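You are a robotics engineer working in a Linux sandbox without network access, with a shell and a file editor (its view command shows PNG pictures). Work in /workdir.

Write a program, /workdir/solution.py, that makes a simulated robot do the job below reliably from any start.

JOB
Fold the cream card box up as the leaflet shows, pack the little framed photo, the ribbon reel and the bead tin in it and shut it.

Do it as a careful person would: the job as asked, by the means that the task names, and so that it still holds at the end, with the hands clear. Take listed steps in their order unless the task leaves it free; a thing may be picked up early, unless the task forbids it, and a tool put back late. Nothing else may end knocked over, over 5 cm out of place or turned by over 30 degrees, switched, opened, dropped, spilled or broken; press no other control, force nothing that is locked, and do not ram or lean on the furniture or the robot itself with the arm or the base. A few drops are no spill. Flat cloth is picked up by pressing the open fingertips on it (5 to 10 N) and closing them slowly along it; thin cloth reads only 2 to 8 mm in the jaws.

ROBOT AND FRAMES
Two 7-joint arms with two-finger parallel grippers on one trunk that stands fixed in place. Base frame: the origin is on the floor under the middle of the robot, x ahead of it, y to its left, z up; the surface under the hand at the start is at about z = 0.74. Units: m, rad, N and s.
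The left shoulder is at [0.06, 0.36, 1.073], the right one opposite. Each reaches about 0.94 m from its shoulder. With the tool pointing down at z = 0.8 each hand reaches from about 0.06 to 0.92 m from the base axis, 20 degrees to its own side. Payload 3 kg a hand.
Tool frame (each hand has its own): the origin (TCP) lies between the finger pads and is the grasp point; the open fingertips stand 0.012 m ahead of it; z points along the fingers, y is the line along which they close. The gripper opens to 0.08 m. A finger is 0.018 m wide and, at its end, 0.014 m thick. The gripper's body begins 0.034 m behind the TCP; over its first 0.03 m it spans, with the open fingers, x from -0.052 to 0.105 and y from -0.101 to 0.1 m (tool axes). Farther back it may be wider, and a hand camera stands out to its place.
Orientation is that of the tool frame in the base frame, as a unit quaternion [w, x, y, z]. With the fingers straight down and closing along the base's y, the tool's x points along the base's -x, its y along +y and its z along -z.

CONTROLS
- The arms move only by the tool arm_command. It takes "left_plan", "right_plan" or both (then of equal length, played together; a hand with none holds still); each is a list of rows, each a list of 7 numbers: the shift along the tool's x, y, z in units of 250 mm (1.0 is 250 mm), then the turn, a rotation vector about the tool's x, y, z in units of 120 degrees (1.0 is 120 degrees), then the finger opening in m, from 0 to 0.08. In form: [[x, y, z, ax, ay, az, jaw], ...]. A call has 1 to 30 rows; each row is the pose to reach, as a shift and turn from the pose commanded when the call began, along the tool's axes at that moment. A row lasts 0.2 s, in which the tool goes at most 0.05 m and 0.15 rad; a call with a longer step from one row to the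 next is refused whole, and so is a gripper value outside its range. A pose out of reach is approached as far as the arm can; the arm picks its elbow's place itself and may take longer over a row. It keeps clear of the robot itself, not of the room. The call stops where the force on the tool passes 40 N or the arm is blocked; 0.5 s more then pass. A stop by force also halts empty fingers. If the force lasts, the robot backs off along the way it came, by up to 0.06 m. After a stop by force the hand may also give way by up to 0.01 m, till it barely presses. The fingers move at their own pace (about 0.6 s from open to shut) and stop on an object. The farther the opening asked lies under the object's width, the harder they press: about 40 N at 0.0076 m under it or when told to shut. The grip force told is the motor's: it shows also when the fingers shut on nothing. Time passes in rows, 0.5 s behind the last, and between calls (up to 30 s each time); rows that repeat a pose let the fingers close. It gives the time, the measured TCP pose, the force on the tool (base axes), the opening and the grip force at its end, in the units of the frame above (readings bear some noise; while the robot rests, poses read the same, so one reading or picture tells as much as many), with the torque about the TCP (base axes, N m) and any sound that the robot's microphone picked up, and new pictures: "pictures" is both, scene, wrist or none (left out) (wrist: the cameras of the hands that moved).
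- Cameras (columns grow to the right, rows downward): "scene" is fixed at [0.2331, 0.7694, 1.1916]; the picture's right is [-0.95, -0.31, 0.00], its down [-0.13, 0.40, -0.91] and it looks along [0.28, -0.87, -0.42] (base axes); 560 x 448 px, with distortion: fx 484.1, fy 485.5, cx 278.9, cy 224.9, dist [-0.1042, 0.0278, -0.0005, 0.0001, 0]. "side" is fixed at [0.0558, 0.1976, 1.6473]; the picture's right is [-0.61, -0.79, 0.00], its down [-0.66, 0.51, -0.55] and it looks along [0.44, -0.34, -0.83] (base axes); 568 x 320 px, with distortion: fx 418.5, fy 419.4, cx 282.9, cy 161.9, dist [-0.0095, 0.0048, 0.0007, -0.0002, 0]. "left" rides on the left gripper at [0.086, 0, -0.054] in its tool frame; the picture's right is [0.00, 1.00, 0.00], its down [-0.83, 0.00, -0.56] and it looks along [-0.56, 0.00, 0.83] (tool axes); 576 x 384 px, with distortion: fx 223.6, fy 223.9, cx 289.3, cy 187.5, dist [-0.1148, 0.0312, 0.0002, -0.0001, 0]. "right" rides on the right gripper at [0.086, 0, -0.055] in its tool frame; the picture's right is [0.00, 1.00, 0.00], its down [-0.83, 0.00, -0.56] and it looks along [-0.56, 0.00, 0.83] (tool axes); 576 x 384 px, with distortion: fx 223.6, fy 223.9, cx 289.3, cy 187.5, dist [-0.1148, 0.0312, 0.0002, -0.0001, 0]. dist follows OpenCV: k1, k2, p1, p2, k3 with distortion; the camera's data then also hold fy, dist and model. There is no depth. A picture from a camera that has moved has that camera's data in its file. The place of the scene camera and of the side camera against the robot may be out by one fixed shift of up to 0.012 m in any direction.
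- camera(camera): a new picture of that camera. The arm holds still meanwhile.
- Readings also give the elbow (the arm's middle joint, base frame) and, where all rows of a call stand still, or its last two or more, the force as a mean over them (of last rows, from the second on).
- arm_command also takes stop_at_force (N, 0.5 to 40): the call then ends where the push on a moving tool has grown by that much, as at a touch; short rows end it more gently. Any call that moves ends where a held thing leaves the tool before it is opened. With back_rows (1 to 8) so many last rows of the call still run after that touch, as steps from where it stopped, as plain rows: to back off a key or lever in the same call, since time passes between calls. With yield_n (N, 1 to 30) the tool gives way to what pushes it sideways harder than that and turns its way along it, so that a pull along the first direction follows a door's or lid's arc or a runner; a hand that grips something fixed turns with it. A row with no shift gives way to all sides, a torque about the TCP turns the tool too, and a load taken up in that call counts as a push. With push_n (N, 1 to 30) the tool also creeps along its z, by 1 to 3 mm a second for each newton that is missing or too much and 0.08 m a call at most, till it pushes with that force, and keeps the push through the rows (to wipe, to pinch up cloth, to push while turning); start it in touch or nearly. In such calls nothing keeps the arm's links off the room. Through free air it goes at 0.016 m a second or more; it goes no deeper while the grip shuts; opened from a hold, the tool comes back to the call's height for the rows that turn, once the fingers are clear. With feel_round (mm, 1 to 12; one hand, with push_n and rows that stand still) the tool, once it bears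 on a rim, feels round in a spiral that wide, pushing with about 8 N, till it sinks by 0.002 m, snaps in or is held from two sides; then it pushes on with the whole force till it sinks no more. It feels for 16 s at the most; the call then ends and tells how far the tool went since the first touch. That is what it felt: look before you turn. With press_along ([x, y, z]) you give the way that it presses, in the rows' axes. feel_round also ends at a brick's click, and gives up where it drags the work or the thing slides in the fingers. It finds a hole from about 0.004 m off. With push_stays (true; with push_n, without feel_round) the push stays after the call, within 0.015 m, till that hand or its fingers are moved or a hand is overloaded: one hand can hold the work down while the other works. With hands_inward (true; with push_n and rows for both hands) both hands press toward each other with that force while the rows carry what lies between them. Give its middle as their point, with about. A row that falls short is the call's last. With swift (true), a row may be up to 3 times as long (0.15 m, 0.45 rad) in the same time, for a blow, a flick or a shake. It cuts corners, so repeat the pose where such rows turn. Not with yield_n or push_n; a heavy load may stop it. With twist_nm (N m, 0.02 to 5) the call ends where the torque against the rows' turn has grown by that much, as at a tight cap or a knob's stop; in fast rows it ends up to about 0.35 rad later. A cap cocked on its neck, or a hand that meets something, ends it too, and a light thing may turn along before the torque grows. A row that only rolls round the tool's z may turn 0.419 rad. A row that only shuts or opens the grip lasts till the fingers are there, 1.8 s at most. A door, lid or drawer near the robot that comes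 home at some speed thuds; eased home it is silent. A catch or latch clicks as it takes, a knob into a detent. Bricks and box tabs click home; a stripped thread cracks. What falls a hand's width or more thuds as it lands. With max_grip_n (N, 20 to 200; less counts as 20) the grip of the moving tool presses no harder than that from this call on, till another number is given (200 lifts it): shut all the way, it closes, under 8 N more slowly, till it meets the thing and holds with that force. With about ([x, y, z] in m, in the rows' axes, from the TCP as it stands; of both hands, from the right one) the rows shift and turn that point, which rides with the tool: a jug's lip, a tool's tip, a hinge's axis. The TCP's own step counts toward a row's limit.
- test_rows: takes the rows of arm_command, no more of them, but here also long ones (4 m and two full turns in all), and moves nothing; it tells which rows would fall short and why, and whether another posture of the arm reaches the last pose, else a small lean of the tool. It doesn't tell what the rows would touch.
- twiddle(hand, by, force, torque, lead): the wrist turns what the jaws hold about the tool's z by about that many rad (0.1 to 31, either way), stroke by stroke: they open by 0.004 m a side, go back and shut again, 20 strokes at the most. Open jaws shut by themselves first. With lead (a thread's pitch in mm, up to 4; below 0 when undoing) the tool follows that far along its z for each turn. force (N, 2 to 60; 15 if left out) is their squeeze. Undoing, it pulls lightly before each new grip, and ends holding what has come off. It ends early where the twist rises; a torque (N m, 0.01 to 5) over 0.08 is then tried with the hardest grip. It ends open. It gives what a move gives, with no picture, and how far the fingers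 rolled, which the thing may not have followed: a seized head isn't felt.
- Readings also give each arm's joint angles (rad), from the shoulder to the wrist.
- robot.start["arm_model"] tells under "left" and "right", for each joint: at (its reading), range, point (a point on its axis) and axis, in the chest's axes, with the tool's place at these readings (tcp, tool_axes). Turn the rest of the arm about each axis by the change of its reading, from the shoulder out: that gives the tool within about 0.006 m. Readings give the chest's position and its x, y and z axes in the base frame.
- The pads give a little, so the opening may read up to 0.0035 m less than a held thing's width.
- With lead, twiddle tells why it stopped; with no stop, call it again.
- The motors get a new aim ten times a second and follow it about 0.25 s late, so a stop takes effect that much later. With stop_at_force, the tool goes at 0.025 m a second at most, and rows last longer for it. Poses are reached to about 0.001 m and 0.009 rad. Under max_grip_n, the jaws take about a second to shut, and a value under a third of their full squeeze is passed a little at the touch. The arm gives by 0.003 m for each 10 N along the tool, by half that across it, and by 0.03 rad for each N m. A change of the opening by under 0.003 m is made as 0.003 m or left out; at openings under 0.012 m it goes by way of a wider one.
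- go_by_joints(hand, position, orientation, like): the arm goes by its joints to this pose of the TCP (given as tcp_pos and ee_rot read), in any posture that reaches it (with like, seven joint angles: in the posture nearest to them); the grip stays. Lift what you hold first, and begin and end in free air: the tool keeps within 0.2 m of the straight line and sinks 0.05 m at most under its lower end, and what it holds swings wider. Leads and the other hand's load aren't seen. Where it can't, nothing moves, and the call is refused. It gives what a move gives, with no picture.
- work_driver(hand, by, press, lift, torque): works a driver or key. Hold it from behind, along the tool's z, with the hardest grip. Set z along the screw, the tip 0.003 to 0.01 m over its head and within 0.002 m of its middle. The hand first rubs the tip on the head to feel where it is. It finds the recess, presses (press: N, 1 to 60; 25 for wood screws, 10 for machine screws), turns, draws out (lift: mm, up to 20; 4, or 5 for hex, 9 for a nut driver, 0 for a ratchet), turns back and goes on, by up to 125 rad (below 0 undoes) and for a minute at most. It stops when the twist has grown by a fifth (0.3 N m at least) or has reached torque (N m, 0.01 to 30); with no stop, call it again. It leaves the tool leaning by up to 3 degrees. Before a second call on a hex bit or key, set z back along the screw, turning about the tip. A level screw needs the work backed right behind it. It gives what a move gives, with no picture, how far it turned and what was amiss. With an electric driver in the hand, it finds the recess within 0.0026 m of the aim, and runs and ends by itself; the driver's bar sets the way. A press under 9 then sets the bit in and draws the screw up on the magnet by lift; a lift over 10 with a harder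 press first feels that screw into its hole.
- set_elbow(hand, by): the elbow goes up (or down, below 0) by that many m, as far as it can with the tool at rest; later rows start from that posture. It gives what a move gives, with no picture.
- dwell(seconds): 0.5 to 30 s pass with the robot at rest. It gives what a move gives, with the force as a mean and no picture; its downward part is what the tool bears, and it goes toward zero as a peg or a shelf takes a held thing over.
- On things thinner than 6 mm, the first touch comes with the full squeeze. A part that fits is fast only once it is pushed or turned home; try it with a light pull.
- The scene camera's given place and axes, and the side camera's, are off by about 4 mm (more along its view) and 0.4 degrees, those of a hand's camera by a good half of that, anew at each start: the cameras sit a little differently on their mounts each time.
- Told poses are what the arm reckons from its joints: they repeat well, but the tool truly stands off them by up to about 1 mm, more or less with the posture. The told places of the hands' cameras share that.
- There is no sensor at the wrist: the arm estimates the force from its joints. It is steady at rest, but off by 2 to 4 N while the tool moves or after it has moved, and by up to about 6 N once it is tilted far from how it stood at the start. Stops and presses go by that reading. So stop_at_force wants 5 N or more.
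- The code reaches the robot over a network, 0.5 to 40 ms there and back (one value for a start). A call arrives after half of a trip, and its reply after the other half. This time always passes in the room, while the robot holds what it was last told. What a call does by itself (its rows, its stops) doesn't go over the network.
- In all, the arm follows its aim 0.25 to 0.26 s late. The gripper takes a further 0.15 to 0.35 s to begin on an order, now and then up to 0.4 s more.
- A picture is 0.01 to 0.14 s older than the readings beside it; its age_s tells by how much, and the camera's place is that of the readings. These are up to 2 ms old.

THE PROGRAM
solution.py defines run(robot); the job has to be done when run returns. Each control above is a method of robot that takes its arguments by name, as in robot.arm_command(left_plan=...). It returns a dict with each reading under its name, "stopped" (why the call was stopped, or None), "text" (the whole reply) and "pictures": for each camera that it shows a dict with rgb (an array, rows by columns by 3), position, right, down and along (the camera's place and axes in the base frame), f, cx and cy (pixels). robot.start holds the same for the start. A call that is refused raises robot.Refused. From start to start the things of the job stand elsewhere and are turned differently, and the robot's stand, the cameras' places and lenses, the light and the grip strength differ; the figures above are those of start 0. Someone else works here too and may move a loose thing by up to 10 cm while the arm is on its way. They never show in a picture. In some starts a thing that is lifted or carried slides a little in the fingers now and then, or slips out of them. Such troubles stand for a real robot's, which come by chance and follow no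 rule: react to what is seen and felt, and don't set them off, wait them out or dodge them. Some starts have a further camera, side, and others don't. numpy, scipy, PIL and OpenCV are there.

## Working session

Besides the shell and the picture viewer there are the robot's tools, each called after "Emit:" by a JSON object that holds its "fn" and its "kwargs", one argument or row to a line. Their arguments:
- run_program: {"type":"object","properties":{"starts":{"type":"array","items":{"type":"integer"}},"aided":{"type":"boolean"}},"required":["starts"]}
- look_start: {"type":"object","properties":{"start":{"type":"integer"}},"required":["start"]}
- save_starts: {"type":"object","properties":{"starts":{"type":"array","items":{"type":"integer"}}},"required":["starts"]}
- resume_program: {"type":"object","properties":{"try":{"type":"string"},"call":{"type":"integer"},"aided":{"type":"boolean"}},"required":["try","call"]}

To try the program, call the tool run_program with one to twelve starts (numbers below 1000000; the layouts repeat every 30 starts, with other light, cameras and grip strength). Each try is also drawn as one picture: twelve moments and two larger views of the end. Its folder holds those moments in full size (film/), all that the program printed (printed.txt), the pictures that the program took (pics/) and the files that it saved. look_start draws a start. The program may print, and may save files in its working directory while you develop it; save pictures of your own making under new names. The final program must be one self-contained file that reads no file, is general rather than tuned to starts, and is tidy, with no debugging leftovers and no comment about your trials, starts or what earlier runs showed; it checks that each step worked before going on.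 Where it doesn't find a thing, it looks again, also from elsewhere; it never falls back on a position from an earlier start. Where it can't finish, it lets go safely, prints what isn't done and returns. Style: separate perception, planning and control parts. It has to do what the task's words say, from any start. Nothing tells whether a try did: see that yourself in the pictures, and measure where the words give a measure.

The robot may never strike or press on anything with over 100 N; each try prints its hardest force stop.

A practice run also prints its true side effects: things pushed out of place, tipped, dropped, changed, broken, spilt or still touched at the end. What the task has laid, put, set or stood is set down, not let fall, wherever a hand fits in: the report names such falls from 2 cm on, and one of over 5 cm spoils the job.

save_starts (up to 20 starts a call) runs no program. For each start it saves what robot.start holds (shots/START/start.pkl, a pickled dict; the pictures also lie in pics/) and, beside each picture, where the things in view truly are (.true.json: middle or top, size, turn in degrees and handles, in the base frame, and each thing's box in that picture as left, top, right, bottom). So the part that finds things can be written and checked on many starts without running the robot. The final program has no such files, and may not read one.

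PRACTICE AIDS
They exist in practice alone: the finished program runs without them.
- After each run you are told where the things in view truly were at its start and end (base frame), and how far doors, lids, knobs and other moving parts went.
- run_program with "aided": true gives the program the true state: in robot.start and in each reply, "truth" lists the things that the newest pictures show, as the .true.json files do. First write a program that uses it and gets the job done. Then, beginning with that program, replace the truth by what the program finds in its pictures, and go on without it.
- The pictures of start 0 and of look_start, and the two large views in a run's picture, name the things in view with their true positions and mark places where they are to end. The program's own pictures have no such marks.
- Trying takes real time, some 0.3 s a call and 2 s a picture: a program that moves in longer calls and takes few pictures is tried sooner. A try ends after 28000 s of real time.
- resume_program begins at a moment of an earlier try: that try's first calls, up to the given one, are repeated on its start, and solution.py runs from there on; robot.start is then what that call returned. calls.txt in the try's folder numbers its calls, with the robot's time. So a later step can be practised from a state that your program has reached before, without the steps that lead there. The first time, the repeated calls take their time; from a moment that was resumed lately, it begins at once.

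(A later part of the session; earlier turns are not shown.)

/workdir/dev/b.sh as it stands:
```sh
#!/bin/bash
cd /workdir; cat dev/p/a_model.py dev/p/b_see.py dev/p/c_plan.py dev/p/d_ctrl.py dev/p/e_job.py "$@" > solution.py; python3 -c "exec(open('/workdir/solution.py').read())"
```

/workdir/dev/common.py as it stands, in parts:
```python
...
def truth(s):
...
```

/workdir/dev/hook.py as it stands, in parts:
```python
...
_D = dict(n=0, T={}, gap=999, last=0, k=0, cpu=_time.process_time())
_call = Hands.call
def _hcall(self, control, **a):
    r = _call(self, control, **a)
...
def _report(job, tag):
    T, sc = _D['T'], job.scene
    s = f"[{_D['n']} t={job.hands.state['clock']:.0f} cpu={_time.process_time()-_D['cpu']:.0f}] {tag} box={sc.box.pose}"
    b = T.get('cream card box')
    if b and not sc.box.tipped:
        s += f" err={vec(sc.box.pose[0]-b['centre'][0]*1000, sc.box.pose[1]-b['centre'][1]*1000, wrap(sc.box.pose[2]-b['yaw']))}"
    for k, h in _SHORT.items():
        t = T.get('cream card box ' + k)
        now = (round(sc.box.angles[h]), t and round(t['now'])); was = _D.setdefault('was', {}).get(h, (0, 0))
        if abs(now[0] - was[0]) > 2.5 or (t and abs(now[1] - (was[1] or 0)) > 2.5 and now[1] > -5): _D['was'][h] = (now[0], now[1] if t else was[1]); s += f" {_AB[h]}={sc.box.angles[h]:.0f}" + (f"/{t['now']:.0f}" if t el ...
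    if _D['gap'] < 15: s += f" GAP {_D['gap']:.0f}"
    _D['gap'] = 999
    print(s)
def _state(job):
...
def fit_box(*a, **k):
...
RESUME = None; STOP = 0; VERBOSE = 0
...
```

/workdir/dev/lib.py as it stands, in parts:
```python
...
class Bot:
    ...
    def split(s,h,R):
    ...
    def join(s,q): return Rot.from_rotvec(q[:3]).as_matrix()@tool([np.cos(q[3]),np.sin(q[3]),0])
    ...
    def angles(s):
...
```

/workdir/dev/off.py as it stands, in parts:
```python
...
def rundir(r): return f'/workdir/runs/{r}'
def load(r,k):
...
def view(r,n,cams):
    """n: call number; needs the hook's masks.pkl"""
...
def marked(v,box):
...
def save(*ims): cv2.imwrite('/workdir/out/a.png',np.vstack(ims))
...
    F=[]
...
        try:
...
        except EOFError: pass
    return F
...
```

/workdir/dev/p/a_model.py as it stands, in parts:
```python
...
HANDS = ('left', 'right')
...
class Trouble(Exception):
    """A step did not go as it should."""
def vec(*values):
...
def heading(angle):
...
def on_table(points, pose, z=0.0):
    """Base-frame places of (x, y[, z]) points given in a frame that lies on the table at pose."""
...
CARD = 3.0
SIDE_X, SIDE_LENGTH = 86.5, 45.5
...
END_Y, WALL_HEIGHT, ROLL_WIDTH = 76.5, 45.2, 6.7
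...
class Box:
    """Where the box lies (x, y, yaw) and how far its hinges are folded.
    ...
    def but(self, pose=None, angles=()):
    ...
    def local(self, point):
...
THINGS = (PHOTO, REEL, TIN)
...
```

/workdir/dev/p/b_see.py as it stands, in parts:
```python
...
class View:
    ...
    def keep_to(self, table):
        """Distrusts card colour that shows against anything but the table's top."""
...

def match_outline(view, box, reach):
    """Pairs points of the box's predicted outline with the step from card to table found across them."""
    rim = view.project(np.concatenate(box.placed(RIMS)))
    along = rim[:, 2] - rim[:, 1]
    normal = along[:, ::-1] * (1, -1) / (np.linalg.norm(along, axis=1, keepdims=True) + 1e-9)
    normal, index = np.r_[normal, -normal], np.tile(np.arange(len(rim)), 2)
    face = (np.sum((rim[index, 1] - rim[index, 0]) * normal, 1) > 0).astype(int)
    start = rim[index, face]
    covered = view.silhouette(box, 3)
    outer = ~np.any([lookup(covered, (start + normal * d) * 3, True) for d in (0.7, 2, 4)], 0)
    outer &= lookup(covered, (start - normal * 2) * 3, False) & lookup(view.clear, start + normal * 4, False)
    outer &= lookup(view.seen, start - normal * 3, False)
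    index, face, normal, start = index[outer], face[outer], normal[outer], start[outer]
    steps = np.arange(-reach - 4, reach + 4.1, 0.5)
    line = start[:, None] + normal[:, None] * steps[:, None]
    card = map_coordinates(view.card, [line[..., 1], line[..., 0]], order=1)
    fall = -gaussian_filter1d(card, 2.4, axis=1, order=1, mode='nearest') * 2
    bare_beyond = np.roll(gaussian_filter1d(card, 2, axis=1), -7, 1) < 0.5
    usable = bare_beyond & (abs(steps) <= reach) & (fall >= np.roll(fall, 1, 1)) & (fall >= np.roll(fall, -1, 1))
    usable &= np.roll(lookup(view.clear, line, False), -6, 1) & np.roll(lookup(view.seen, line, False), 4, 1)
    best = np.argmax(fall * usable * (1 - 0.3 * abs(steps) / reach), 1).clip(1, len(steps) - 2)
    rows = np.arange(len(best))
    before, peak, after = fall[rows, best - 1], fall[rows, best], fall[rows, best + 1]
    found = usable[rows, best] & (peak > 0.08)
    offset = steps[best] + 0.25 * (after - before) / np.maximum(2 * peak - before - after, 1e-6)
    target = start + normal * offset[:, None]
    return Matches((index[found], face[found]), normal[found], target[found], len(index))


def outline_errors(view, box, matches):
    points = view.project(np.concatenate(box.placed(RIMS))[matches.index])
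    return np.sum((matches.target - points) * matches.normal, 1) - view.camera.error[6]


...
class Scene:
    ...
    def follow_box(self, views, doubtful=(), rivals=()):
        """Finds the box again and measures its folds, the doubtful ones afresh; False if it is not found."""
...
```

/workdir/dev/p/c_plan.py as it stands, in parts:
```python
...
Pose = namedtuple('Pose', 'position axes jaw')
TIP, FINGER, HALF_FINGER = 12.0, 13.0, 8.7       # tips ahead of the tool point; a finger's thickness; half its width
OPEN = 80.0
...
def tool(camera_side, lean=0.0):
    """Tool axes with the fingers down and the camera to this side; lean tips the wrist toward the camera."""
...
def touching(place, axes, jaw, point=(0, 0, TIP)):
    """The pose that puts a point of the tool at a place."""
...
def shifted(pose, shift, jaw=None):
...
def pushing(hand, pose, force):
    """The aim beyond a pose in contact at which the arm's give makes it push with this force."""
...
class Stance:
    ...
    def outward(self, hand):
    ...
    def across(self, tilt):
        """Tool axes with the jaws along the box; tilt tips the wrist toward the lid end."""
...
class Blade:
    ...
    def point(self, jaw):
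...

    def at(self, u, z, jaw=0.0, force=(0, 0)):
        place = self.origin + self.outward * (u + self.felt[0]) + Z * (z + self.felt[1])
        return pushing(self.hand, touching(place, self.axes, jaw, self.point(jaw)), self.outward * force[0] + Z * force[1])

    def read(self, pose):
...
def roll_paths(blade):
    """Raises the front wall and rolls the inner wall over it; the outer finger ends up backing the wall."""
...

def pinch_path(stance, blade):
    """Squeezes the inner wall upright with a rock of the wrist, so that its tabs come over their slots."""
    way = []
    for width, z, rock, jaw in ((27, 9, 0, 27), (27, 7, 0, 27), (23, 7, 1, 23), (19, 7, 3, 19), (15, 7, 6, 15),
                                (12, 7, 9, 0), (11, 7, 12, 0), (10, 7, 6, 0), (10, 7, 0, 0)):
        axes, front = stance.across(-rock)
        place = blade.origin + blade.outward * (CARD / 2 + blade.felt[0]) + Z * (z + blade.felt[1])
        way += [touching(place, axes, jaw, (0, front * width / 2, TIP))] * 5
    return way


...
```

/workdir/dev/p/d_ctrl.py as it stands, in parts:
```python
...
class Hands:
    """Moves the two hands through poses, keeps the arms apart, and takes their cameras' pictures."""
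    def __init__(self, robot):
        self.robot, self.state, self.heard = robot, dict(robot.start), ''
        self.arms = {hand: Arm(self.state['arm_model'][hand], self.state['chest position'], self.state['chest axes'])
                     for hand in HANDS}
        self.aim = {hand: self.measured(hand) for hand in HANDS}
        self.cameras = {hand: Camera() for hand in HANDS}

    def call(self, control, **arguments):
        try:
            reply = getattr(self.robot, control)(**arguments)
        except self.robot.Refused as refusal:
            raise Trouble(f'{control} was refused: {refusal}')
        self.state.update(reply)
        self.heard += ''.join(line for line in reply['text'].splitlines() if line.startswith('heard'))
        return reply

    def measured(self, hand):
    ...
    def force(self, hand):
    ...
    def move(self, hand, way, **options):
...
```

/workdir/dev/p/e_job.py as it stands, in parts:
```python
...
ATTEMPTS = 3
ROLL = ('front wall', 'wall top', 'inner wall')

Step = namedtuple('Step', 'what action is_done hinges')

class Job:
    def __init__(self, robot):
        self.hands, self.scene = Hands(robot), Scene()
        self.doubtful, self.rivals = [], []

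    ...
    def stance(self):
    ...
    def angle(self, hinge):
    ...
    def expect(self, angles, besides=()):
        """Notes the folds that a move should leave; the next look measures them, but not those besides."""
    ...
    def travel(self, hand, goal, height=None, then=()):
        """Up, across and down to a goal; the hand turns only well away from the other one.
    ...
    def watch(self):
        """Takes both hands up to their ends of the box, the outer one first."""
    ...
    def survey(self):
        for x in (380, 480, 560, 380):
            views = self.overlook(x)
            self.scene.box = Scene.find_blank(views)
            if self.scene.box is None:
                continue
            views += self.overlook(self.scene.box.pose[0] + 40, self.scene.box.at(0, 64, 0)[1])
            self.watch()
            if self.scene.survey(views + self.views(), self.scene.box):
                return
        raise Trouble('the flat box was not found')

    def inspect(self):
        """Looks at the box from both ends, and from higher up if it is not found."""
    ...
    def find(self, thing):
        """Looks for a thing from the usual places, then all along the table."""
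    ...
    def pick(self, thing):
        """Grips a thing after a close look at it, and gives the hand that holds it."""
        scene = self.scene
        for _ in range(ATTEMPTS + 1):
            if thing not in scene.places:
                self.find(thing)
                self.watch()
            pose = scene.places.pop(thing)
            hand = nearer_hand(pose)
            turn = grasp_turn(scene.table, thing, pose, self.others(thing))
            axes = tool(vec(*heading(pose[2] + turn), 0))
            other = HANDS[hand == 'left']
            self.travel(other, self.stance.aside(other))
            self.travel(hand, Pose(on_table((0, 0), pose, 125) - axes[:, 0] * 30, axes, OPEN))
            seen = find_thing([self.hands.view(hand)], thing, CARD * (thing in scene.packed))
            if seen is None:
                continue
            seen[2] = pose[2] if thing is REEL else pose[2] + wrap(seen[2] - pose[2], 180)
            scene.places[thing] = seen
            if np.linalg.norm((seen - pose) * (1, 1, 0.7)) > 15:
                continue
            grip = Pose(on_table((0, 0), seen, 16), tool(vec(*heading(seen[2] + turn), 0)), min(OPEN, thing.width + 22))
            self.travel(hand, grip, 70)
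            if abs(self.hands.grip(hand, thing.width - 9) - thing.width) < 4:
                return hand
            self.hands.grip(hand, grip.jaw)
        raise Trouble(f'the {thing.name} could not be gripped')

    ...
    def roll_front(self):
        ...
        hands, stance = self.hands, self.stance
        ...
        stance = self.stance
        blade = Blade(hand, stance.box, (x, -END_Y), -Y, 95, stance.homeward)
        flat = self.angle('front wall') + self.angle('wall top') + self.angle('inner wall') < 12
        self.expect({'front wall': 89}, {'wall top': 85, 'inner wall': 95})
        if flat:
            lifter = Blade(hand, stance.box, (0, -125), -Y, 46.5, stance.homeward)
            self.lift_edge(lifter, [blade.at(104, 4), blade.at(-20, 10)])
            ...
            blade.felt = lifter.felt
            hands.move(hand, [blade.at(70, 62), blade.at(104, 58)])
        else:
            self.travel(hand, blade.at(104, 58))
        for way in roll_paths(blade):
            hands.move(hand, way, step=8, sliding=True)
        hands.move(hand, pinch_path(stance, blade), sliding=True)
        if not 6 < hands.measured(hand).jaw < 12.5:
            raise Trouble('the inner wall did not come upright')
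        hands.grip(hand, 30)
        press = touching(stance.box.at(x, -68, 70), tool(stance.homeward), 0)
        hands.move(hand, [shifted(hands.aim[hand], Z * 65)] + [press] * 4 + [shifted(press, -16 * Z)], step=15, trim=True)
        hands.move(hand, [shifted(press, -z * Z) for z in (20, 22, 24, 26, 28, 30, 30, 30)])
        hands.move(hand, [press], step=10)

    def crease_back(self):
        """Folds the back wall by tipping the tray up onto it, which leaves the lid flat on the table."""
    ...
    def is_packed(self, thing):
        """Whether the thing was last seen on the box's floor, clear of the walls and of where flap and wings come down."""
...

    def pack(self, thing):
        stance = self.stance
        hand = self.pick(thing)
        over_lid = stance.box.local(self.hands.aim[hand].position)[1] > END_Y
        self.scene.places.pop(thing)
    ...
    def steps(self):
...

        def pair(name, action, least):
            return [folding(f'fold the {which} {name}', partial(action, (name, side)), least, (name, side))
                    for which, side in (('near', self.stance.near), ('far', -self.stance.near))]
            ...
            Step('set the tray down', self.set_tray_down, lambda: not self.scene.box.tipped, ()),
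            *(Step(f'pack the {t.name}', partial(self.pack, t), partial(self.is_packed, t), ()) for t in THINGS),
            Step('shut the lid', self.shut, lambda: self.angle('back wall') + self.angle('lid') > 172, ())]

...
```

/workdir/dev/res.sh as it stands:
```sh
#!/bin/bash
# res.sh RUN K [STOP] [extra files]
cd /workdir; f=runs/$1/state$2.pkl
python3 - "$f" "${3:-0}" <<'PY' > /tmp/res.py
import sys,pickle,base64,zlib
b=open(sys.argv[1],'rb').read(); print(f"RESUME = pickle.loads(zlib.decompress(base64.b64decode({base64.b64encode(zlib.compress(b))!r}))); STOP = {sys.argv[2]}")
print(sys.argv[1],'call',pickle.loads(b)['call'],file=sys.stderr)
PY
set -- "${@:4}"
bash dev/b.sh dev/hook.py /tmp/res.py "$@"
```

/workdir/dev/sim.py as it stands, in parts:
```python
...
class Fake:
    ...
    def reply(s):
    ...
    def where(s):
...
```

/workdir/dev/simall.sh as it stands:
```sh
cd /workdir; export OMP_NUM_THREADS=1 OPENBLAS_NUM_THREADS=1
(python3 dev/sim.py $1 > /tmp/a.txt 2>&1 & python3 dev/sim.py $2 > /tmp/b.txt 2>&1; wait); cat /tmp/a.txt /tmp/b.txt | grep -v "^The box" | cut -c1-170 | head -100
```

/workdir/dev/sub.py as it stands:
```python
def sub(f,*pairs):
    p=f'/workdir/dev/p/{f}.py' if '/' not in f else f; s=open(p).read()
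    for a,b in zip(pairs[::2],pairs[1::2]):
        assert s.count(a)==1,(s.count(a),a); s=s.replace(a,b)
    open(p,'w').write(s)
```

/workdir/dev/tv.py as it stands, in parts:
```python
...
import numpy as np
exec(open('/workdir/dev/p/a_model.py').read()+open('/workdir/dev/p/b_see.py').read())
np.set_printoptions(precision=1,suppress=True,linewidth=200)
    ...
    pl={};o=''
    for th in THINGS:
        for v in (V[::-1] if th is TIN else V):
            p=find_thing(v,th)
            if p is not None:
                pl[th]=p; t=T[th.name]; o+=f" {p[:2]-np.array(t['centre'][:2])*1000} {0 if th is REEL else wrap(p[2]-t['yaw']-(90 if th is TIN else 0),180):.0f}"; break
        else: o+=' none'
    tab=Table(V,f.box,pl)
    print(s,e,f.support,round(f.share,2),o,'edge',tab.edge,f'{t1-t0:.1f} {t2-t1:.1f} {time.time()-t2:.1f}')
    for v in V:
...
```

Emit:
{"fn": "resume_program", "kwargs": {
  "try": "068_start7",
  "call": 269,
  "aided": true
}}

```text
start 7: the program ran to its end; ended at 706 s after 77 calls; force stops 0; side effects: none; picture: runs/069_start7/film.png
truly, at the start (base frame, m): cream card box middle [0.496, 0.051, 0.741], turned -169.0 degrees; little framed photo middle [0.597, 0.273, 0.748], turned -109.0 degrees; cream card box inside top [0.497, 0.049, 0.743], turned -169.0 degrees; ribbon reel middle [0.396, 0.273, 0.749], turned -64.0 degrees; bead tin middle [0.478, -0.349, 0.749], turned -82.0 degrees; gift box leaflet middle [0.748, -0.115, 0.873], turned -84.0 degrees; cream card box left lid wing middle [0.63, -0.124, 0.741], turned to 0.0 degrees (shut 90.0, open 0.0); cream card box lid flap middle [0.548, -0.227, 0.741], turned to 0.0 degrees (shut 90.0, open 0.0); cream card box lid middle [0.532, -0.139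, 0.741], turned to 0.0 degrees (shut 90.0, open 0.0); cream card box inner wall middle [0.469, 0.199, 0.741], turned to 0.0 degrees (shut 90.0, open 0.0); cream card box left back ear middle [0.622, -0.026, 0.741], turned to 0.0 degrees (shut 90.0, open 0.0); cream card box left front ear middle [0.585, 0.171, 0.741], turned to -0.0 degrees (shut 90.0, open 0.0); cream card box wall top middle [0.474, 0.174, 0.741], turned to -0.0 degrees (shut 90.0, open 0.0); cream card box back wall middle [0.515, -0.047, 0.741], turned to -0.0 degrees (shut 90.0, open 0.0); cream card box front wall middle [0.478, 0.149, 0.741], turned to -0.0 degrees (shut 90.0, open 0.0); cream card box right lid wing middle [0.435, -0.16, 0.741], turned to 0.0 degrees (shut 90.0, open 0.0)
truly, at the end (base frame, m): cream card box middle [0.505, 0.08, 0.792], turned -179.0 degrees; little framed photo middle [0.659, 0.289, 0.748], turned -109.0 degrees; cream card box inside top [0.505, 0.078, 0.792], turned -179.0 degrees; ribbon reel middle [0.379, 0.321, 0.749], turned -65.0 degrees; bead tin middle [0.478, -0.349, 0.749], turned -82.0 degrees; cream card box front wall middle [0.504, 0.122, 0.86], turned to 89.4 degrees (shut 90.0, open 0.0); cream card box inner wall middle [0.504, 0.117, 0.856], turned to 91.8 degrees (shut 90.0, open 0.0); cream card box wall top middle [0.504, 0.105, 0.875], turned to 87.3 degrees (shut 90.0, open 0.0); cream card box left front ear middle [0.562, 0.121, 0.858], turned to 89.6 degrees (shut 90.0, open 0.0); cream card box right front ear middle [0.446, 0.119, 0.858], turned to 89.6 degrees (shut 90.0, open 0.0); cream card box right lid wing middle [0.426, -0.098, 0.759], turned to 94.6 degrees (shut 90.0, open 0.0); cream card box lid middle [0.507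, -0.094, 0.742], turned to -0.0 degrees (shut 90.0, open 0.0); cream card box lid flap middle [0.508, -0.184, 0.742], turned to 0.2 degrees (shut 90.0, open 0.0); cream card box right back ear middle [0.444, 0.009, 0.761], turned to 90.6 degrees (shut 90.0, open 0.0); cream card box left back ear middle [0.567, 0.011, 0.761], turned to 90.5 degrees (shut 90.0, open 0.0); cream card box back wall middle [0.506, 0.0, 0.742], turned to 41.4 degrees (shut 90.0, open 0.0)
truly, parts that move: cream card box left lid wing turns from 90 (shut) to 0 (open) degrees: 0 at the start, 0 to 0.3 on the way, 0.3 at the end; cream card box lid flap turns from 90 (shut) to 0 (open) degrees: 0 at the start, 0 to 0.2 on the way, 0.2 at the end; cream card box lid turns from 90 (shut) to 0 (open) degrees: 0 at the start, -0.1 to 0.2 on the way, -0 at the end; cream card box inner wall turns from 90 (shut) to 0 (open) degrees: 0 at the start, 0 to 102.3 on the way, 91.8 at the end; cream card box left back ear turns from 90 (shut) to 0 (open) degrees: 0 at the start, -27.9 to 154.9 on the way, 90.5 at the end; cream card box left front ear turns from 90 (shut) to 0 (open) degrees: -0 at the start, -27.9 to 154.2 on the way, 89.6 at the end; cream card box wall top turns from 90 (shut) to 0 (open) degrees: -0 at the start, -0.3 to 97.7 on the way, 87.3 at the end; cream card box back wall turns from 90 (shut) to 0 (open) degrees: -0 at the start, -0.1 to 41.9 on the way, 41.4 at the end
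== 8 roll and lock the front wall (call 269)
   ! 287 heard: click, click
[299 t=600 cpu=8] inspect (235, 0.71) box=[504.9  98.7 180.7] err=[-1.1  0.7 -0.3] Rs=88 Ls=88 RFe=93/90 LFe=92/90 RBe=92 LBe=92/91 F=92/89 T=85/87 I=95/92 GAP 15
== 9 fold the back wall (call 297)
[318 t=645 cpu=17] inspect (155, 0.64) box=[505.8  99.3 180.3] RBe=92/91 B=43
== 10 fold the near wing (call 316)
[346 t=706 cpu=25] inspect (174, 0.71) box=[505.5 100.3 180.5] B=43/41 Rw=95/95
```

```bash
cd /workdir; cat >> dev/off.py <<'E'
def follows(r):
    F=[]
    with open(f'{rundir(r)}/follows.pkl','rb') as f:
        try:
            while 1: F.append(pickle.load(f))
        except EOFError: pass
    return F
def replay(r,n,pic=True):
    f=[f for f in follows(r) if f['n']==n][-1]; sc,cams,st=load(r,max(f['k'],1)); vs=[view(r,m,cams) for m in range(n-f['count']+1,n+1)]
    sc.box=Box(*f['box']); ok=sc.follow_box(vs,f['doubtful'],[Box(*x) for x in f['rivals']])
    print(r,n,ok,sc.box.pose,{h:round(sc.box.angles[h]) for h in f['doubtful']},[(lambda g:(g.support,round(g.share,2)))(fit_box([v],sc.box,reaches=())) for v in vs])
    return np.vstack([marked(v,sc.box) for v in vs])
E
python3 - <<'E'
exec(open('/workdir/dev/off.py').read())
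save(replay('069_start7',299),replay('069_start7',346)[:400])
E
```

```text
069_start7 299 True [504.9  98.7 180.7] {'front wall': 92} [(104, 0.74), (131, 0.69)]
069_start7 346 True [505.5 100.3 180.5] {('wing', 1): 95} [(61, 0.6), (117, 0.79)]
```

View /workdir/out/a.png

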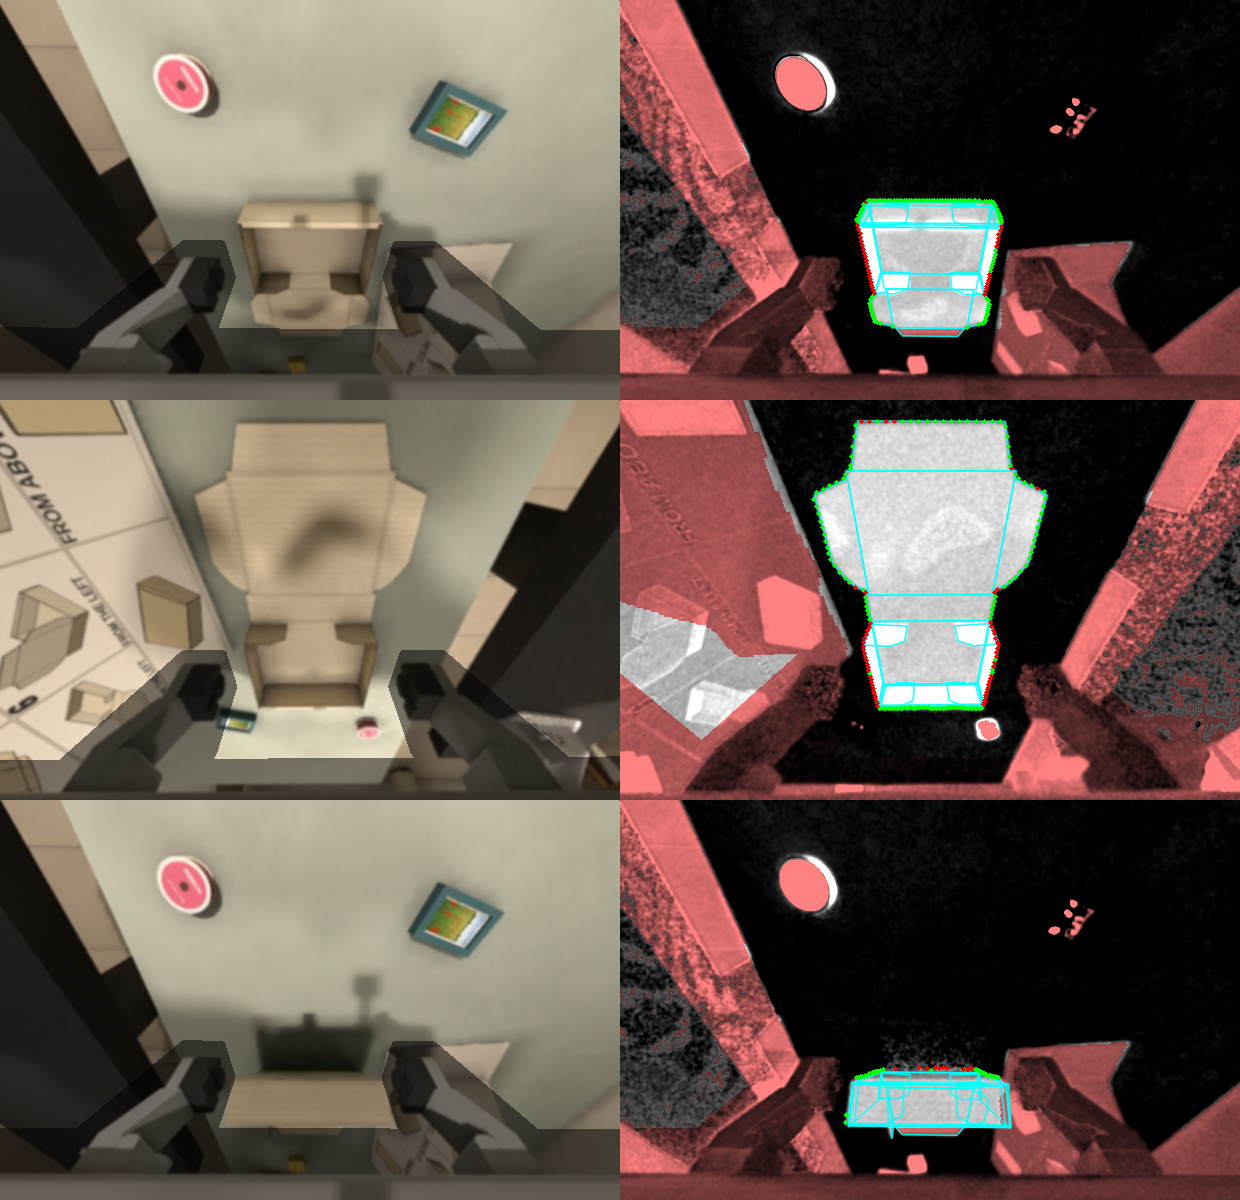

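```bash
cd /workdir; cat >> dev/off.py <<'E'
def shots(r):
    M=[]
    with open(f'{rundir(r)}/masks.pkl','rb') as f:
        try:
            while 1: M.append(pickle.load(f)[0])
        except EOFError: pass
    return M
def resurvey(r):
    sc,cams,st=load(r,1); ns=[n for n in shots(r) if n<=st['call']+2][-6:]
    for c in cams.values(): c.error[:]=0
    vs=[view(r,n,cams) for n in ns]; f=fit_box(vs,sc.box,cameras=list(cams.values()),reaches=(10,6,4,3))
    return f,cams,[round(fit_box([v],f.box,reaches=()).share,2) for v in vs]
E
cat > /tmp/t1.py <<'E'
exec(open('/workdir/dev/off.py').read())
src=open('/workdir/dev/p/b_see.py').read()
old=match_outline
def variant(power):
    s=src[src.index('def match_outline'):src.index('def outline_errors')]
    s=s.replace("""    rows = np.arange(len(best))
""",f"""    rows = np.arange(len(best))
    found = usable[rows, best] & (fall[rows, best] > 0.08)
    light = map_coordinates(view.rgb[..., 1], [line[..., 1], line[..., 0]], order=1)
    fall = -gaussian_filter1d(card * light ** {power}, 2.4, axis=1, order=1, mode='nearest')
    best = np.argmax(np.where(abs(steps - steps[best, None]) <= 2, fall, -np.inf), 1).clip(1, len(steps) - 2)
""").replace("    found = usable[rows, best] & (peak > 0.08)\n","").replace("0.25 * (after - before) / np.maximum(2 * peak - before - after, 1e-6)","np.clip(0.25 * (after - before) / np.maximum(2 * peak - before - after, 1e-6), -.5, .5)")
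    exec(s,globals())
from common import truth
for p in (0,0.6,1,1.5):
    variant(p); print('power',p)
    for r,s in (('068_start7',7),('068_start14',14),('068_start22',22),('068_start0',0)):
        f,cams,sh=resurvey(r); b=truth(s)['cream card box']
        print('  ',r,f.box.pose-(b['centre'][0]*1000,b['centre'][1]*1000,b['yaw']%360),round(f.share,2),sh,[round(c.error[6],2) for c in cams.values()])
        if s==7:
            for n in (299,346):
                fo=[x for x in follows('069_start7') if x['n']==n][0]; vs=[view('069_start7',m,cams) for m in (n-1,n)]; sc=load('069_start7',9)[0]
                for v in vs: v.keep_to(sc.table)
                g=fit_box(vs,Box(*fo['after']),[('side',1),('side',-1),'front wall']+(['back wall'] if n>300 else [])); print('      ',n,g.box.pose,g.support,round(g.share,2),[round(g.box.angles[h]) for h in (('side',1),('side',-1),'front wall','back wall')])
E
python3 /tmp/t1.py
```

```text
power 0
   068_start7 [-0.6  0.8 -0.5] 0.77 [0.82, 0.7, 0.83, 0.67, 0.91, 0.75] [np.float64(0.28), np.float64(0.52)]
       299 [504.8  98.7 180.6] 319 0.96 [91, 91, 94, 0]
       346 [504.2 100.  180.8] 169 0.76 [91, 92, 90, 42]
   068_start14 [ 1.3 -1.4  0.2] 0.73 [0.55, 0.81, 0.74, 0.81, 0.8, 0.71] [np.float64(0.05), np.float64(0.13)]
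   068_start22 [ 0.2  0.8 -0.6] 0.95 [0.99, 0.93, 0.94, 0.96, 0.97, 0.95] [np.float64(0.42), np.float64(0.32)]
   068_start0 [ 0.3 -0.9 -0.1] 0.98 [0.99, 0.98, 0.98, 0.97, 0.94, 1.0] [np.float64(0.35), np.float64(0.19)]
power 0.6
   068_start7 [-0.5  0.9 -0.5] 0.78 [0.82, 0.73, 0.83, 0.67, 0.91, 0.75] [np.float64(-0.05), np.float64(0.18)]
       299 [504.9  98.9 180.6] 322 0.98 [90, 90, 90, 0]
       346 [504.2 100.  180.7] 184 0.84 [90, 91, 91, 42]
   068_start14 [ 1.2 -1.   0.2] 0.76 [0.59, 0.83, 0.74, 0.85, 0.83, 0.79] [np.float64(-0.12), np.float64(-0.05)]
   068_start22 [ 0.2  0.8 -0.6] 0.96 [0.99, 0.93, 0.95, 0.95, 0.97, 0.95] [np.float64(0.13), np.float64(0.02)]
   068_start0 [ 0.4 -0.9 -0.1] 0.97 [0.98, 0.98, 0.98, 0.97, 0.94, 0.97] [np.float64(0.07), np.float64(-0.09)]
power 1
   068_start7 [-0.5  0.9 -0.5] 0.78 [0.83, 0.75, 0.83, 0.68, 0.91, 0.77] [np.float64(-0.26), np.float64(-0.05)]
       299 [505.   99.1 180.6] 324 0.98 [89, 90, 89, 0]
       346 [504.  100.2 180.7] 185 0.84 [89, 90, 91, 43]
   068_start14 [ 1.2 -0.9  0.2] 0.77 [0.63, 0.83, 0.76, 0.86, 0.85, 0.79] [np.float64(-0.16), np.float64(-0.19)]
   068_start22 [ 0.2  0.8 -0.6] 0.95 [0.99, 0.92, 0.95, 0.94, 0.97, 0.95] [np.float64(-0.06), np.float64(-0.17)]
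   068_start0 [ 0.4 -0.9 -0.1] 0.97 [0.98, 0.99, 0.98, 0.97, 0.95, 0.97] [np.float64(-0.1), np.float64(-0.28)]
power 1.5
   068_start7 [-0.5  1.  -0.5] 0.8 [0.83, 0.78, 0.83, 0.71, 0.91, 0.8] [np.float64(-0.49), np.float64(-0.28)]
       299 [505.1  99.3 180.5] 321 0.98 [89, 89, 87, 0]
       346 [503.3 100.4 180.9] 197 0.73 [90, 89, 100, 43]
   068_start14 [ 1.1 -0.8  0.2] 0.82 [0.68, 0.85, 0.77, 0.89, 0.87, 0.85] [np.float64(-0.28), np.float64(-0.37)]
   068_start22 [ 0.3  0.9 -0.7] 0.95 [0.99, 0.91, 0.95, 0.95, 0.96, 0.95] [np.float64(-0.27), np.float64(-0.37)]
   068_start0 [ 0.4 -0.8 -0.1] 0.97 [0.97, 0.98, 0.98, 0.97, 0.94, 0.96] [np.float64(-0.29), np.float64(-0.46)]
```

```bash
cd /workdir; python3 - <<'E'
exec(open('/workdir/dev/sub.py').read())
sub('b_see',
"""    card = map_coordinates(view.card, [line[..., 1], line[..., 0]], order=1)
    fall = -gaussian_filter1d(card, 2.4, axis=1, order=1, mode='nearest') * 2
""","""    card, light = (map_coordinates(image, [line[..., 1], line[..., 0]], order=1) for image in (view.card, view.rgb[..., 1]))
    fall, lit_fall = (-2 * gaussian_filter1d(profile, 2.4, axis=1, order=1, mode='nearest') for profile in (card, card * light))
""",
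"""    best = np.argmax(fall * usable * (1 - 0.3 * abs(steps) / reach), 1).clip(1, len(steps) - 2)
    rows = np.arange(len(best))
    before, peak, after = fall[rows, best - 1], fall[rows, best], fall[rows, best + 1]
    found = usable[rows, best] & (peak > 0.08)
    offset = steps[best] + 0.25 * (after - before) / np.maximum(2 * peak - before - after, 1e-6)
""","""    rows, rough = np.arange(len(index)), np.argmax(fall * usable * (1 - 0.3 * abs(steps) / reach), 1)
    found = usable[rows, rough] & (fall[rows, rough] > 0.08)
    best = np.argmax(np.where(abs(steps - steps[rough, None]) <= 2, lit_fall, -np.inf), 1).clip(1, len(steps) - 2)
    before, peak, after = (lit_fall[rows, best + k] for k in (-1, 0, 1))
    offset = steps[best] + np.clip(0.25 * (after - before) / np.maximum(2 * peak - before - after, 1e-6), -0.5, 0.5)
""")
sub('c_plan',
'''def pinch_path(stance, blade):
    """Squeezes the inner wall upright with a rock of the wrist, so that its tabs come over their slots."""
    way = []
    for width, z, rock, jaw in ((27, 9, 0, 27), (27, 7, 0, 27), (23, 7, 1, 23), (19, 7, 3, 19), (15, 7, 6, 15),
                                (12, 7, 9, 0), (11, 7, 12, 0), (10, 7, 6, 0), (10, 7, 0, 0)):
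        axes, front = stance.across(-rock)
        place = blade.origin + blade.outward * (CARD / 2 + blade.felt[0]) + Z * (z + blade.felt[1])
        way += [touching(place, axes, jaw, (0, front * width / 2, TIP))] * 5
    return way
''','''def backing_pose(stance, blade, u, z, rock, width):
    """Jaws this wide astride the front wall, the outer pad's tip at u, z and the wrist rocked outward."""
    axes, front = stance.across(-rock)
    return touching(blade.place(u, z), axes, width, (0, front * width / 2, TIP))


def righting_path(stance, blade, wall):
    """Sets a rolled but unlocked front wall upright again, and brings the inner finger down on the inner wall."""
    way = [(wall, 25, 35, 60)] + [(a, 0, 35, 60) for a in np.linspace(wall - 5, 90, 7)]
    way += [(90, 0, 32, 38), (90, 0, 32, 38), (90, 1, 20, 36), (90, 2, 10, 36), (90, 3, 0, 36)]
    return [backing_pose(stance, blade, *(vec(0, CARD / 2) + 36 * heading(a) + (CARD / 2 + gap) * heading(a - 90)), rock, jaw)
            for a, gap, rock, jaw in way]


def pinch_path(stance, blade):
    """Squeezes the inner wall upright with a rock of the wrist, so that its tabs come over their slots."""
    way = ((27, 9, 0), (27, 7, 0), (23, 7, 1), (19, 7, 3), (15, 7, 6), (12, 7, 9), (11, 7, 12), (10, 7, 6), (10, 7, 0))
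    return [backing_pose(stance, blade, CARD / 2, z, rock, width)._replace(jaw=width * (width > 12))
            for width, z, rock in way for _ in range(5)]
''',
"""    def at(self, u, z, jaw=0.0, force=(0, 0)):
        place = self.origin + self.outward * (u + self.felt[0]) + Z * (z + self.felt[1])
        return pushing(self.hand, touching(place, self.axes, jaw, self.point(jaw)), self.outward * force[0] + Z * force[1])
""","""    def place(self, u, z):
        return self.origin + self.outward * (u + self.felt[0]) + Z * (z + self.felt[1])

    def at(self, u, z, jaw=0.0, force=(0, 0)):
        pose = touching(self.place(u, z), self.axes, jaw, self.point(jaw))
        return pushing(self.hand, pose, self.outward * force[0] + Z * force[1])
""")
sub('e_job',
"""        flat = self.angle('front wall') + self.angle('wall top') + self.angle('inner wall') < 12
        self.expect({'front wall': 89}, {'wall top': 85, 'inner wall': 95})
        if flat:
""","""        wall, roll = self.angle('front wall'), self.angle('wall top') + self.angle('inner wall')
        raising, rolling, tucking = roll_paths(blade)
        self.rivals = [stance.box.but(angles=zip(ROLL, angles)) for angles in UNLOCKED]
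        self.expect({'front wall': 89}, {'wall top': 86, 'inner wall': 94, ('side', 1): 89.5, ('side', -1): 89.5})
        if roll < 12:
""",
"""            hands.move(hand, [blade.at(70, 62), blade.at(104, 58)])
        else:
            self.travel(hand, blade.at(104, 58))
        for way in roll_paths(blade):
            hands.move(hand, way, step=8, sliding=True)
""","""            hands.move(hand, [blade.at(70, 62), blade.at(104, 58)])
        else:
            self.travel(hand, blade.at(104, 58) if roll < 80 else righting_path(stance, blade, wall)[0])
        raising, rolling, tucking = roll_paths(blade)
        for way in (raising, rolling, tucking) if roll < 80 else (righting_path(stance, blade, wall), tucking[8:]):
            hands.move(hand, way, step=8, sliding=True)
""",
"""        raising, rolling, tucking = roll_paths(blade)
        self.rivals""","""        self.rivals""",
"""ROLL = ('front wall', 'wall top', 'inner wall')
""","""ROLL = ('front wall', 'wall top', 'inner wall')
UNLOCKED = ((0, 0, 0), (0, 20, 20), (45, 28, 24), (52, 56, 49))      # what a roll may spring back to
""")
E
cat > /tmp/roof.py <<'E'
RESUME['call'] = 296
_hs = Job.survey
def _hs2(self):
    _hs(self)
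    for h in HANDS: self.hands.aim[h] = self.hands.measured(h)
    self.rivals = [self.scene.box.but(angles=zip(ROLL, angles)) for angles in UNLOCKED]
    self.expect({'front wall': 89}, {'wall top': 86, 'inner wall': 94, ('side', 1): 89.5, ('side', -1): 89.5})
    _D['k'] = 8; self.inspect(); _D['k'] = 0
Job.survey = _hs2
E
bash dev/res.sh 068_start7 8 9 /tmp/roof.py
```

```text
runs/068_start7/state8.pkl call 269
```

Emit:
{"fn": "resume_program", "kwargs": {
  "try": "068_start7",
  "call": 296,
  "aided": true
}}

```text
start 7: the program ran to its end; ended at 659 s after 29 calls; force stops 0; side effects: none; picture: runs/070_start7/film.png
truly, at the start (base frame, m): cream card box middle [0.496, 0.051, 0.741], turned -169.0 degrees; little framed photo middle [0.597, 0.273, 0.748], turned -109.0 degrees; cream card box inside top [0.497, 0.049, 0.743], turned -169.0 degrees; ribbon reel middle [0.396, 0.273, 0.749], turned -64.0 degrees; bead tin middle [0.478, -0.349, 0.749], turned -82.0 degrees; gift box leaflet middle [0.748, -0.115, 0.873], turned -84.0 degrees; cream card box left lid wing middle [0.63, -0.124, 0.741], turned to 0.0 degrees (shut 90.0, open 0.0); cream card box lid flap middle [0.548, -0.227, 0.741], turned to 0.0 degrees (shut 90.0, open 0.0); cream card box lid middle [0.532, -0.139, 0.741], turned to 0.0 degrees (shut 90.0, open 0.0); cream card box inner wall middle [0.469, 0.199, 0.741], turned to 0.0 degrees (shut 90.0, open 0.0); cream card box left back ear middle [0.622, -0.026, 0.741], turned to 0.0 degrees (shut 90.0, open 0.0); cream card box left front ear middle [0.585, 0.171, 0.741], turned to -0.0 degrees (shut 90.0, open 0.0); cream card box wall top middle [0.474, 0.174, 0.741], turned to -0.0 degrees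 (shut 90.0, open 0.0); cream card box back wall middle [0.515, -0.047, 0.741], turned to -0.0 degrees (shut 90.0, open 0.0); cream card box front wall middle [0.478, 0.149, 0.741], turned to -0.0 degrees (shut 90.0, open 0.0); cream card box right lid wing middle [0.435, -0.16, 0.741], turned to 0.0 degrees (shut 90.0, open 0.0)
truly, at the end (base frame, m): cream card box middle [0.507, 0.105, 0.742], turned 180.0 degrees; little framed photo middle [0.659, 0.289, 0.748], turned -109.0 degrees; cream card box inside top [0.507, 0.103, 0.743], turned 180.0 degrees; ribbon reel middle [0.379, 0.321, 0.749], turned -65.0 degrees; bead tin middle [0.478, -0.349, 0.749], turned -82.0 degrees; cream card box wall top middle [0.507, 0.179, 0.787], turned to 85.8 degrees (shut 90.0, open 0.0); cream card box lid middle [0.507, -0.088, 0.741], turned to 0.0 degrees (shut 90.0, open 0.0); cream card box front wall middle [0.507, 0.182, 0.764], turned to 89.4 degrees (shut 90.0, open 0.0); cream card box inner wall middle [0.507, 0.175, 0.765], turned to 93.3 degrees (shut 90.0, open 0.0); cream card box right front ear middle [0.449, 0.179, 0.765], turned to 89.6 degrees (shut 90.0, open 0.0); cream card box left front ear middle [0.566, 0.178, 0.765], turned to 89.6 degrees (shut 90.0, open 0.0); cream card box lid flap middle [0.506, -0.178, 0.742], turned to 0.2 degrees (shut 90.0, open 0.0); cream card box right lid wing middle [0.407, -0.091, 0.742], turned to 0.2 degrees (shut 90.0, open 0.0); cream card box left lid wing middle [0.606, -0.091, 0.742], turned to 0.3 degrees (shut 90.0, open 0.0); cream card box back wall middle [0.507, 0.006, 0.742], turned to -0.0 degrees (shut 90.0, open 0.0); cream card box right back ear middle [0.445, 0.032, 0.764], turned to 91.0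 degrees (shut 90.0, open 0.0)
truly, parts that move: cream card box left lid wing turns from 90 (shut) to 0 (open) degrees: 0 at the start, 0 to 0.3 on the way, 0.3 at the end; cream card box lid flap turns from 90 (shut) to 0 (open) degrees: 0 at the start, 0 to 0.2 on the way, 0.2 at the end; cream card box lid turns from 90 (shut) to 0 (open) degrees: 0 at the start, 0 to 0 on the way, 0 at the end; cream card box inner wall turns from 90 (shut) to 0 (open) degrees: 0 at the start, 0 to 99.9 on the way, 93.3 at the end; cream card box left back ear turns from 90 (shut) to 0 (open) degrees: 0 at the start, 0 to 91.4 on the way, 91.1 at the end; cream card box left front ear turns from 90 (shut) to 0 (open) degrees: -0 at the start, -0 to 92.7 on the way, 89.6 at the end; cream card box wall top turns from 90 (shut) to 0 (open) degrees: -0 at the start, -0.2 to 98 on the way, 85.8 at the end; cream card box back wall turns from 90 (shut) to 0 (open) degrees: -0 at the start, -0 to -0 on the way, -0 at the end
[302 t=597 cpu=9] inspect (264, 0.8) box=[506.6 104.8 179.8] err=[-0.4  0.8 -0.2] Rs=88 Ls=88 RFe=93/89 LFe=92/89 RBe=92 LBe=92/91 F=53/52 T=56/56 I=49/49
== 8 roll and lock the front wall (call 300)
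   ! 312 stopped in row 19 (left hand): the held thing left the tool; the commanded pose is now the measured one
   ! 313 heard: click, click
[325 t=659 cpu=21] inspect (242, 0.75) box=[506.6 105.7 179.9] err=[-0.4  0.7 -0.1] RBe=92/91 F=88/89 T=86/86 I=94/93 GAP 14
```

```bash
cd /workdir; python3 - <<'E'
exec(open('/workdir/dev/sub.py').read())
sub('e_job',
"""        press = touching(stance.box.at(x, -68, 70), tool(stance.homeward), 0)
        hands.move(hand, [shifted(hands.aim[hand], Z * 65)] + [press] * 4 + [shifted(press, -16 * Z)], step=15, trim=True)
        hands.move(hand, [shifted(press, -z * Z) for z in (20, 22, 24, 26, 28, 30, 30, 30)])
        hands.move(hand, [press], step=10)
""","""        hands.move(hand, [shifted(hands.aim[hand], Z * 65)], step=15)
        for tab in (x, -x):
            press = touching(stance.box.at(tab, -68, 70), tool(stance.homeward), 0)
            hands.move(hand, [press] * 4 + [shifted(press, -16 * Z)], step=15, trim=True)
            hands.move(hand, [shifted(press, -z * Z) for z in (20, 22, 24, 26, 28, 30, 30, 30)])
            hands.move(hand, [press], step=10)
            if hands.clicks - clicks >= 2:
                break
""",
"""        wall, roll = self.angle('front wall'),""","""        clicks, wall, roll = hands.clicks, self.angle('front wall'),""",
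"""    def pack(self, thing):
        stance = self.stance
        hand = self.pick(thing)
""","""    def pack(self, things):
        \"\"\"Packs the first of these things that is not in the box.\"\"\"
        thing = next(thing for thing in things if not self.is_packed(thing))
        if thing not in self.scene.places:
            self.find(thing)
            self.watch()
            if self.is_packed(thing):
                return
        stance = self.stance
        hand = self.pick(thing)
""",
"""            *(Step(f'pack the {t.name}', partial(self.pack, t), partial(self.is_packed, t), ()) for t in THINGS),
""","""            *(packing(THINGS[:count]) for count in (1, 2, 3)),
""",
"""        def pair(name, action, least):
""","""        def packing(things):
            return Step(f'pack the {things[-1].name}', partial(self.pack, things), lambda: all(map(self.is_packed, things)), ())

        def pair(name, action, least):
""",
"        thing = next(thing for thing in things if not self.is_packed(thing))\n",
"        thing = next((thing for thing in things if not self.is_packed(thing)), things[-1])\n",
"""            self.watch()
            if self.is_packed(thing):
                return
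        stance = self.stance
""","""            self.watch()
        if self.is_packed(thing):
            return
        stance = self.stance
""",
"        for _ in range(ATTEMPTS + 1):\n","        for offset in (30, 10, 50, 30):\n",
"- axes[:, 0] * 30, axes","- axes[:, 0] * offset, axes",
"""            grip = Pose(on_table((0, 0), seen, 16), tool(vec(*heading(seen[2] + turn), 0)), min(OPEN, thing.width + 22))
            self.travel(hand, grip, 70)
""","""            inside = scene.box.holds(seen, 0)
            grip = Pose(on_table((0, 0), seen, 16 + CARD * inside), tool(vec(*heading(seen[2] + turn), 0)),
                        min(OPEN, thing.width + (9 if inside else 22)))
            self.travel(hand, shifted(grip, Z * 50 * inside), 70)
            if inside:
                self.hands.move(hand, [grip], step=5, touch=10)
""".replace("scene.box.holds(seen, 0)","thing in scene.packed and np.all(abs(scene.box.local(on_table((0, 0), seen))[:2]) < (SIDE_X, END_Y))"))
sub('d_ctrl',"self.robot, self.state, self.heard = robot, dict(robot.start), ''","self.robot, self.state, self.clicks = robot, dict(robot.start), 0",
"self.heard += ''.join(line for line in reply['text'].splitlines() if line.startswith('heard'))",
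"self.clicks += sum(line.count('click') for line in reply['text'].splitlines() if line.startswith('heard'))")
sub('/workdir/dev/hook.py',"_call = Hands.call\n","""import builtins
QUIET = 1
def print(*a):
    with open('log.txt', 'a') as f: builtins.print(*a, file=f)
    if not QUIET or str(a[0]).startswith(('Trying', 'Giving', 'The ', 'Traceback')): builtins.print(*[str(x)[:(1500 if 'Traceback' in str(x) else 170)] for x in a])
_call = Hands.call
""",
"    _D['gap'] = 999\n    print(s)","""    for th in THINGS:
        t = T.get(th.name)
        if t:
            c = np.array(t['centre']) * 1000; was = _D.setdefault('things', {}).get(th.name)
            if was is not None and np.linalg.norm(c - was) > 3: s += f" {th.name.split()[-1]}->{c.round().astype(int)}" + (f"tilt{t['tilt']}" if t.get('tilt') else '') + (f"e{np.linalg.norm(sc.places[th][:2] - c[:2]):.0f}" if th in sc.places else '?')
            _D['things'][th.name] = c
    _D['gap'] = 999
    print(s)""")
open('/workdir/dev/dig.py','w').write('''import sys,glob,re
for d in sorted(sum([glob.glob(f'/workdir/runs/{a}*') for a in sys.argv[1:]],[]),key=lambda d:(d.split('/')[-1][:3],int(d.split('start')[-1]))):
    L=open(d+'/log.txt').read().splitlines(); step=''; out=[]; sh=[]; last=''
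    for l in L:
        if l.startswith('=='): step=l.split()[1]; continue
        bad=False; m=re.search(r'(inspect|survey) \\((\\d+), ([\\d.]+)\\)',l)
        if m:
            last=l; sh.append(float(m[3])); e=re.search(r'err=\\[(.*?)\\]',l); why=[]
            if sh[-1]<0.6: why.append(f'share {sh[-1]}')
            if e and max(abs(float(x))*k for x,k in zip(e[1].split(),(1,1,2)))>2.6: why.append(e[0])
            why+=[f'{n}={a}/{b}' for n,a,b in re.findall(r'(\\w+)=(-?\\d+)/(-?\\d+)',l) if abs(int(a)-int(b))>6]
            why+=[f'GAP {g}' for g in re.findall(r'GAP (-?\\d+)',l) if int(g)<3]
            why+=re.findall(r'\\w+->\\[[^\\]]*\\](?:tilt\\S+|\\?|e\\d\\d+|e[6-9])',l)
            if why: out.append(f"  s{step} {l.split()[0][1:]}: "+' '.join(why))
        elif l.startswith('   edge') or 'heard: click, click' in l or l.startswith(('Trying','The box is')): pass
        else: out.append(f'  s{step} '+l.strip()[:150])
    print(d.split('/')[-1],'DONE' if L[-1].startswith('The box is') else 'FAIL',re.search(r't=\\d+',last)[0] if last else '',f'n={len(sh)} share {min(sh or [0])}/{sum(sh)/max(1,len(sh)):.2f}'); print('\\n'.join(out)) if out else 0
''')
E
sh dev/b.sh dev/hook.py; (timeout 500 sh dev/simall.sh "7 11" "17 23" 2>&1 | tail -20 | cut -c1-200)
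```

```text
7 [496.  52. 190.] -> reel (380, 40) hoto reel (510, 100) (410, 60) edge 280.0 t 858
   fold the near back ear: LIM(0.04, 'right', 7, 'fold_ear')
   roll and lock the front wall: GAP(-23, 'roll_front', 18, 19)
   fold the flap: RATE(0.68, 'right', 'inspect/watch')
11 [474.  35. 190.] -> (410, 60)  tin (410, -20) hoto (490, 60) edge 280.0 t 834
   roll and lock the front wall: GAP(-23, 'roll_front', 18, 19)
17 [510.  37. 190.] -> reel (490, 60) (410, 60) edge 280.0 t 784
   roll and lock the front wall: GAP(-23, 'roll_front', 18, 19)
   fold the flap: RATE(0.69, 'right', 'inspect/watch')
23 [581.  71. 181.] ->  tin (480, 40) reel (460, 120) edge 380.0 t 811
   roll and lock the front wall: GAP(-23, 'roll_front', 18, 19)
   fold the flap: RATE(0.63, 'right', 'inspect/watch')
```

```bash
cd /workdir; python3 - <<'E'
exec(open('/workdir/dev/sub.py').read())
s=open('/workdir/dev/p/e_job.py').read()
a=s.index("        hands.move(hand, pinch_path(stance, blade), sliding=True)"); b=s.index("    def crease_back")
s=s[:a]+'''        self.lock_tabs(blade)
        if hands.clicks == clicks:
            hands.move(hand, [backing_pose(stance, blade, 5, z, 0, 42) for z in (70, 70, 70, 9)], step=8)
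            self.lock_tabs(blade)

    def lock_tabs(self, blade):
        """Pinches the roll, with the fingers astride it, and presses it down till its tabs are in their slots."""
        hands, hand, stance = self.hands, blade.hand, self.stance
        hands.move(hand, pinch_path(stance, blade), sliding=True)
        if not 6 < hands.measured(hand).jaw < 12.5:
            raise Trouble('the inner wall did not come upright')
        hands.grip(hand, 30)
        press = touching(blade.origin + 8.5 * stance.ey + 70 * Z, tool(stance.homeward), 0)
        hands.move(hand, [shifted(hands.aim[hand], Z * 65)] + [press] * 4 + [shifted(press, -16 * Z)], step=15, trim=True)
        hands.move(hand, [shifted(press, -z * Z) for z in (20, 22, 24, 26, 28, 30, 30, 30)])
        hands.move(hand, [press], step=10)

'''+s[b:]
open('/workdir/dev/p/e_job.py','w').write(s)
E
sh dev/b.sh dev/hook.py; timeout 200 python3 dev/sim.py 17 | cut -c1-200
```

```text
The box is folded, packed and shut.
17 [510.  37. 190.] -> reel (490, 60) (410, 60) edge 280.0 t 798
   fold the flap: RATE(0.69, 'right', 'inspect/watch')
```

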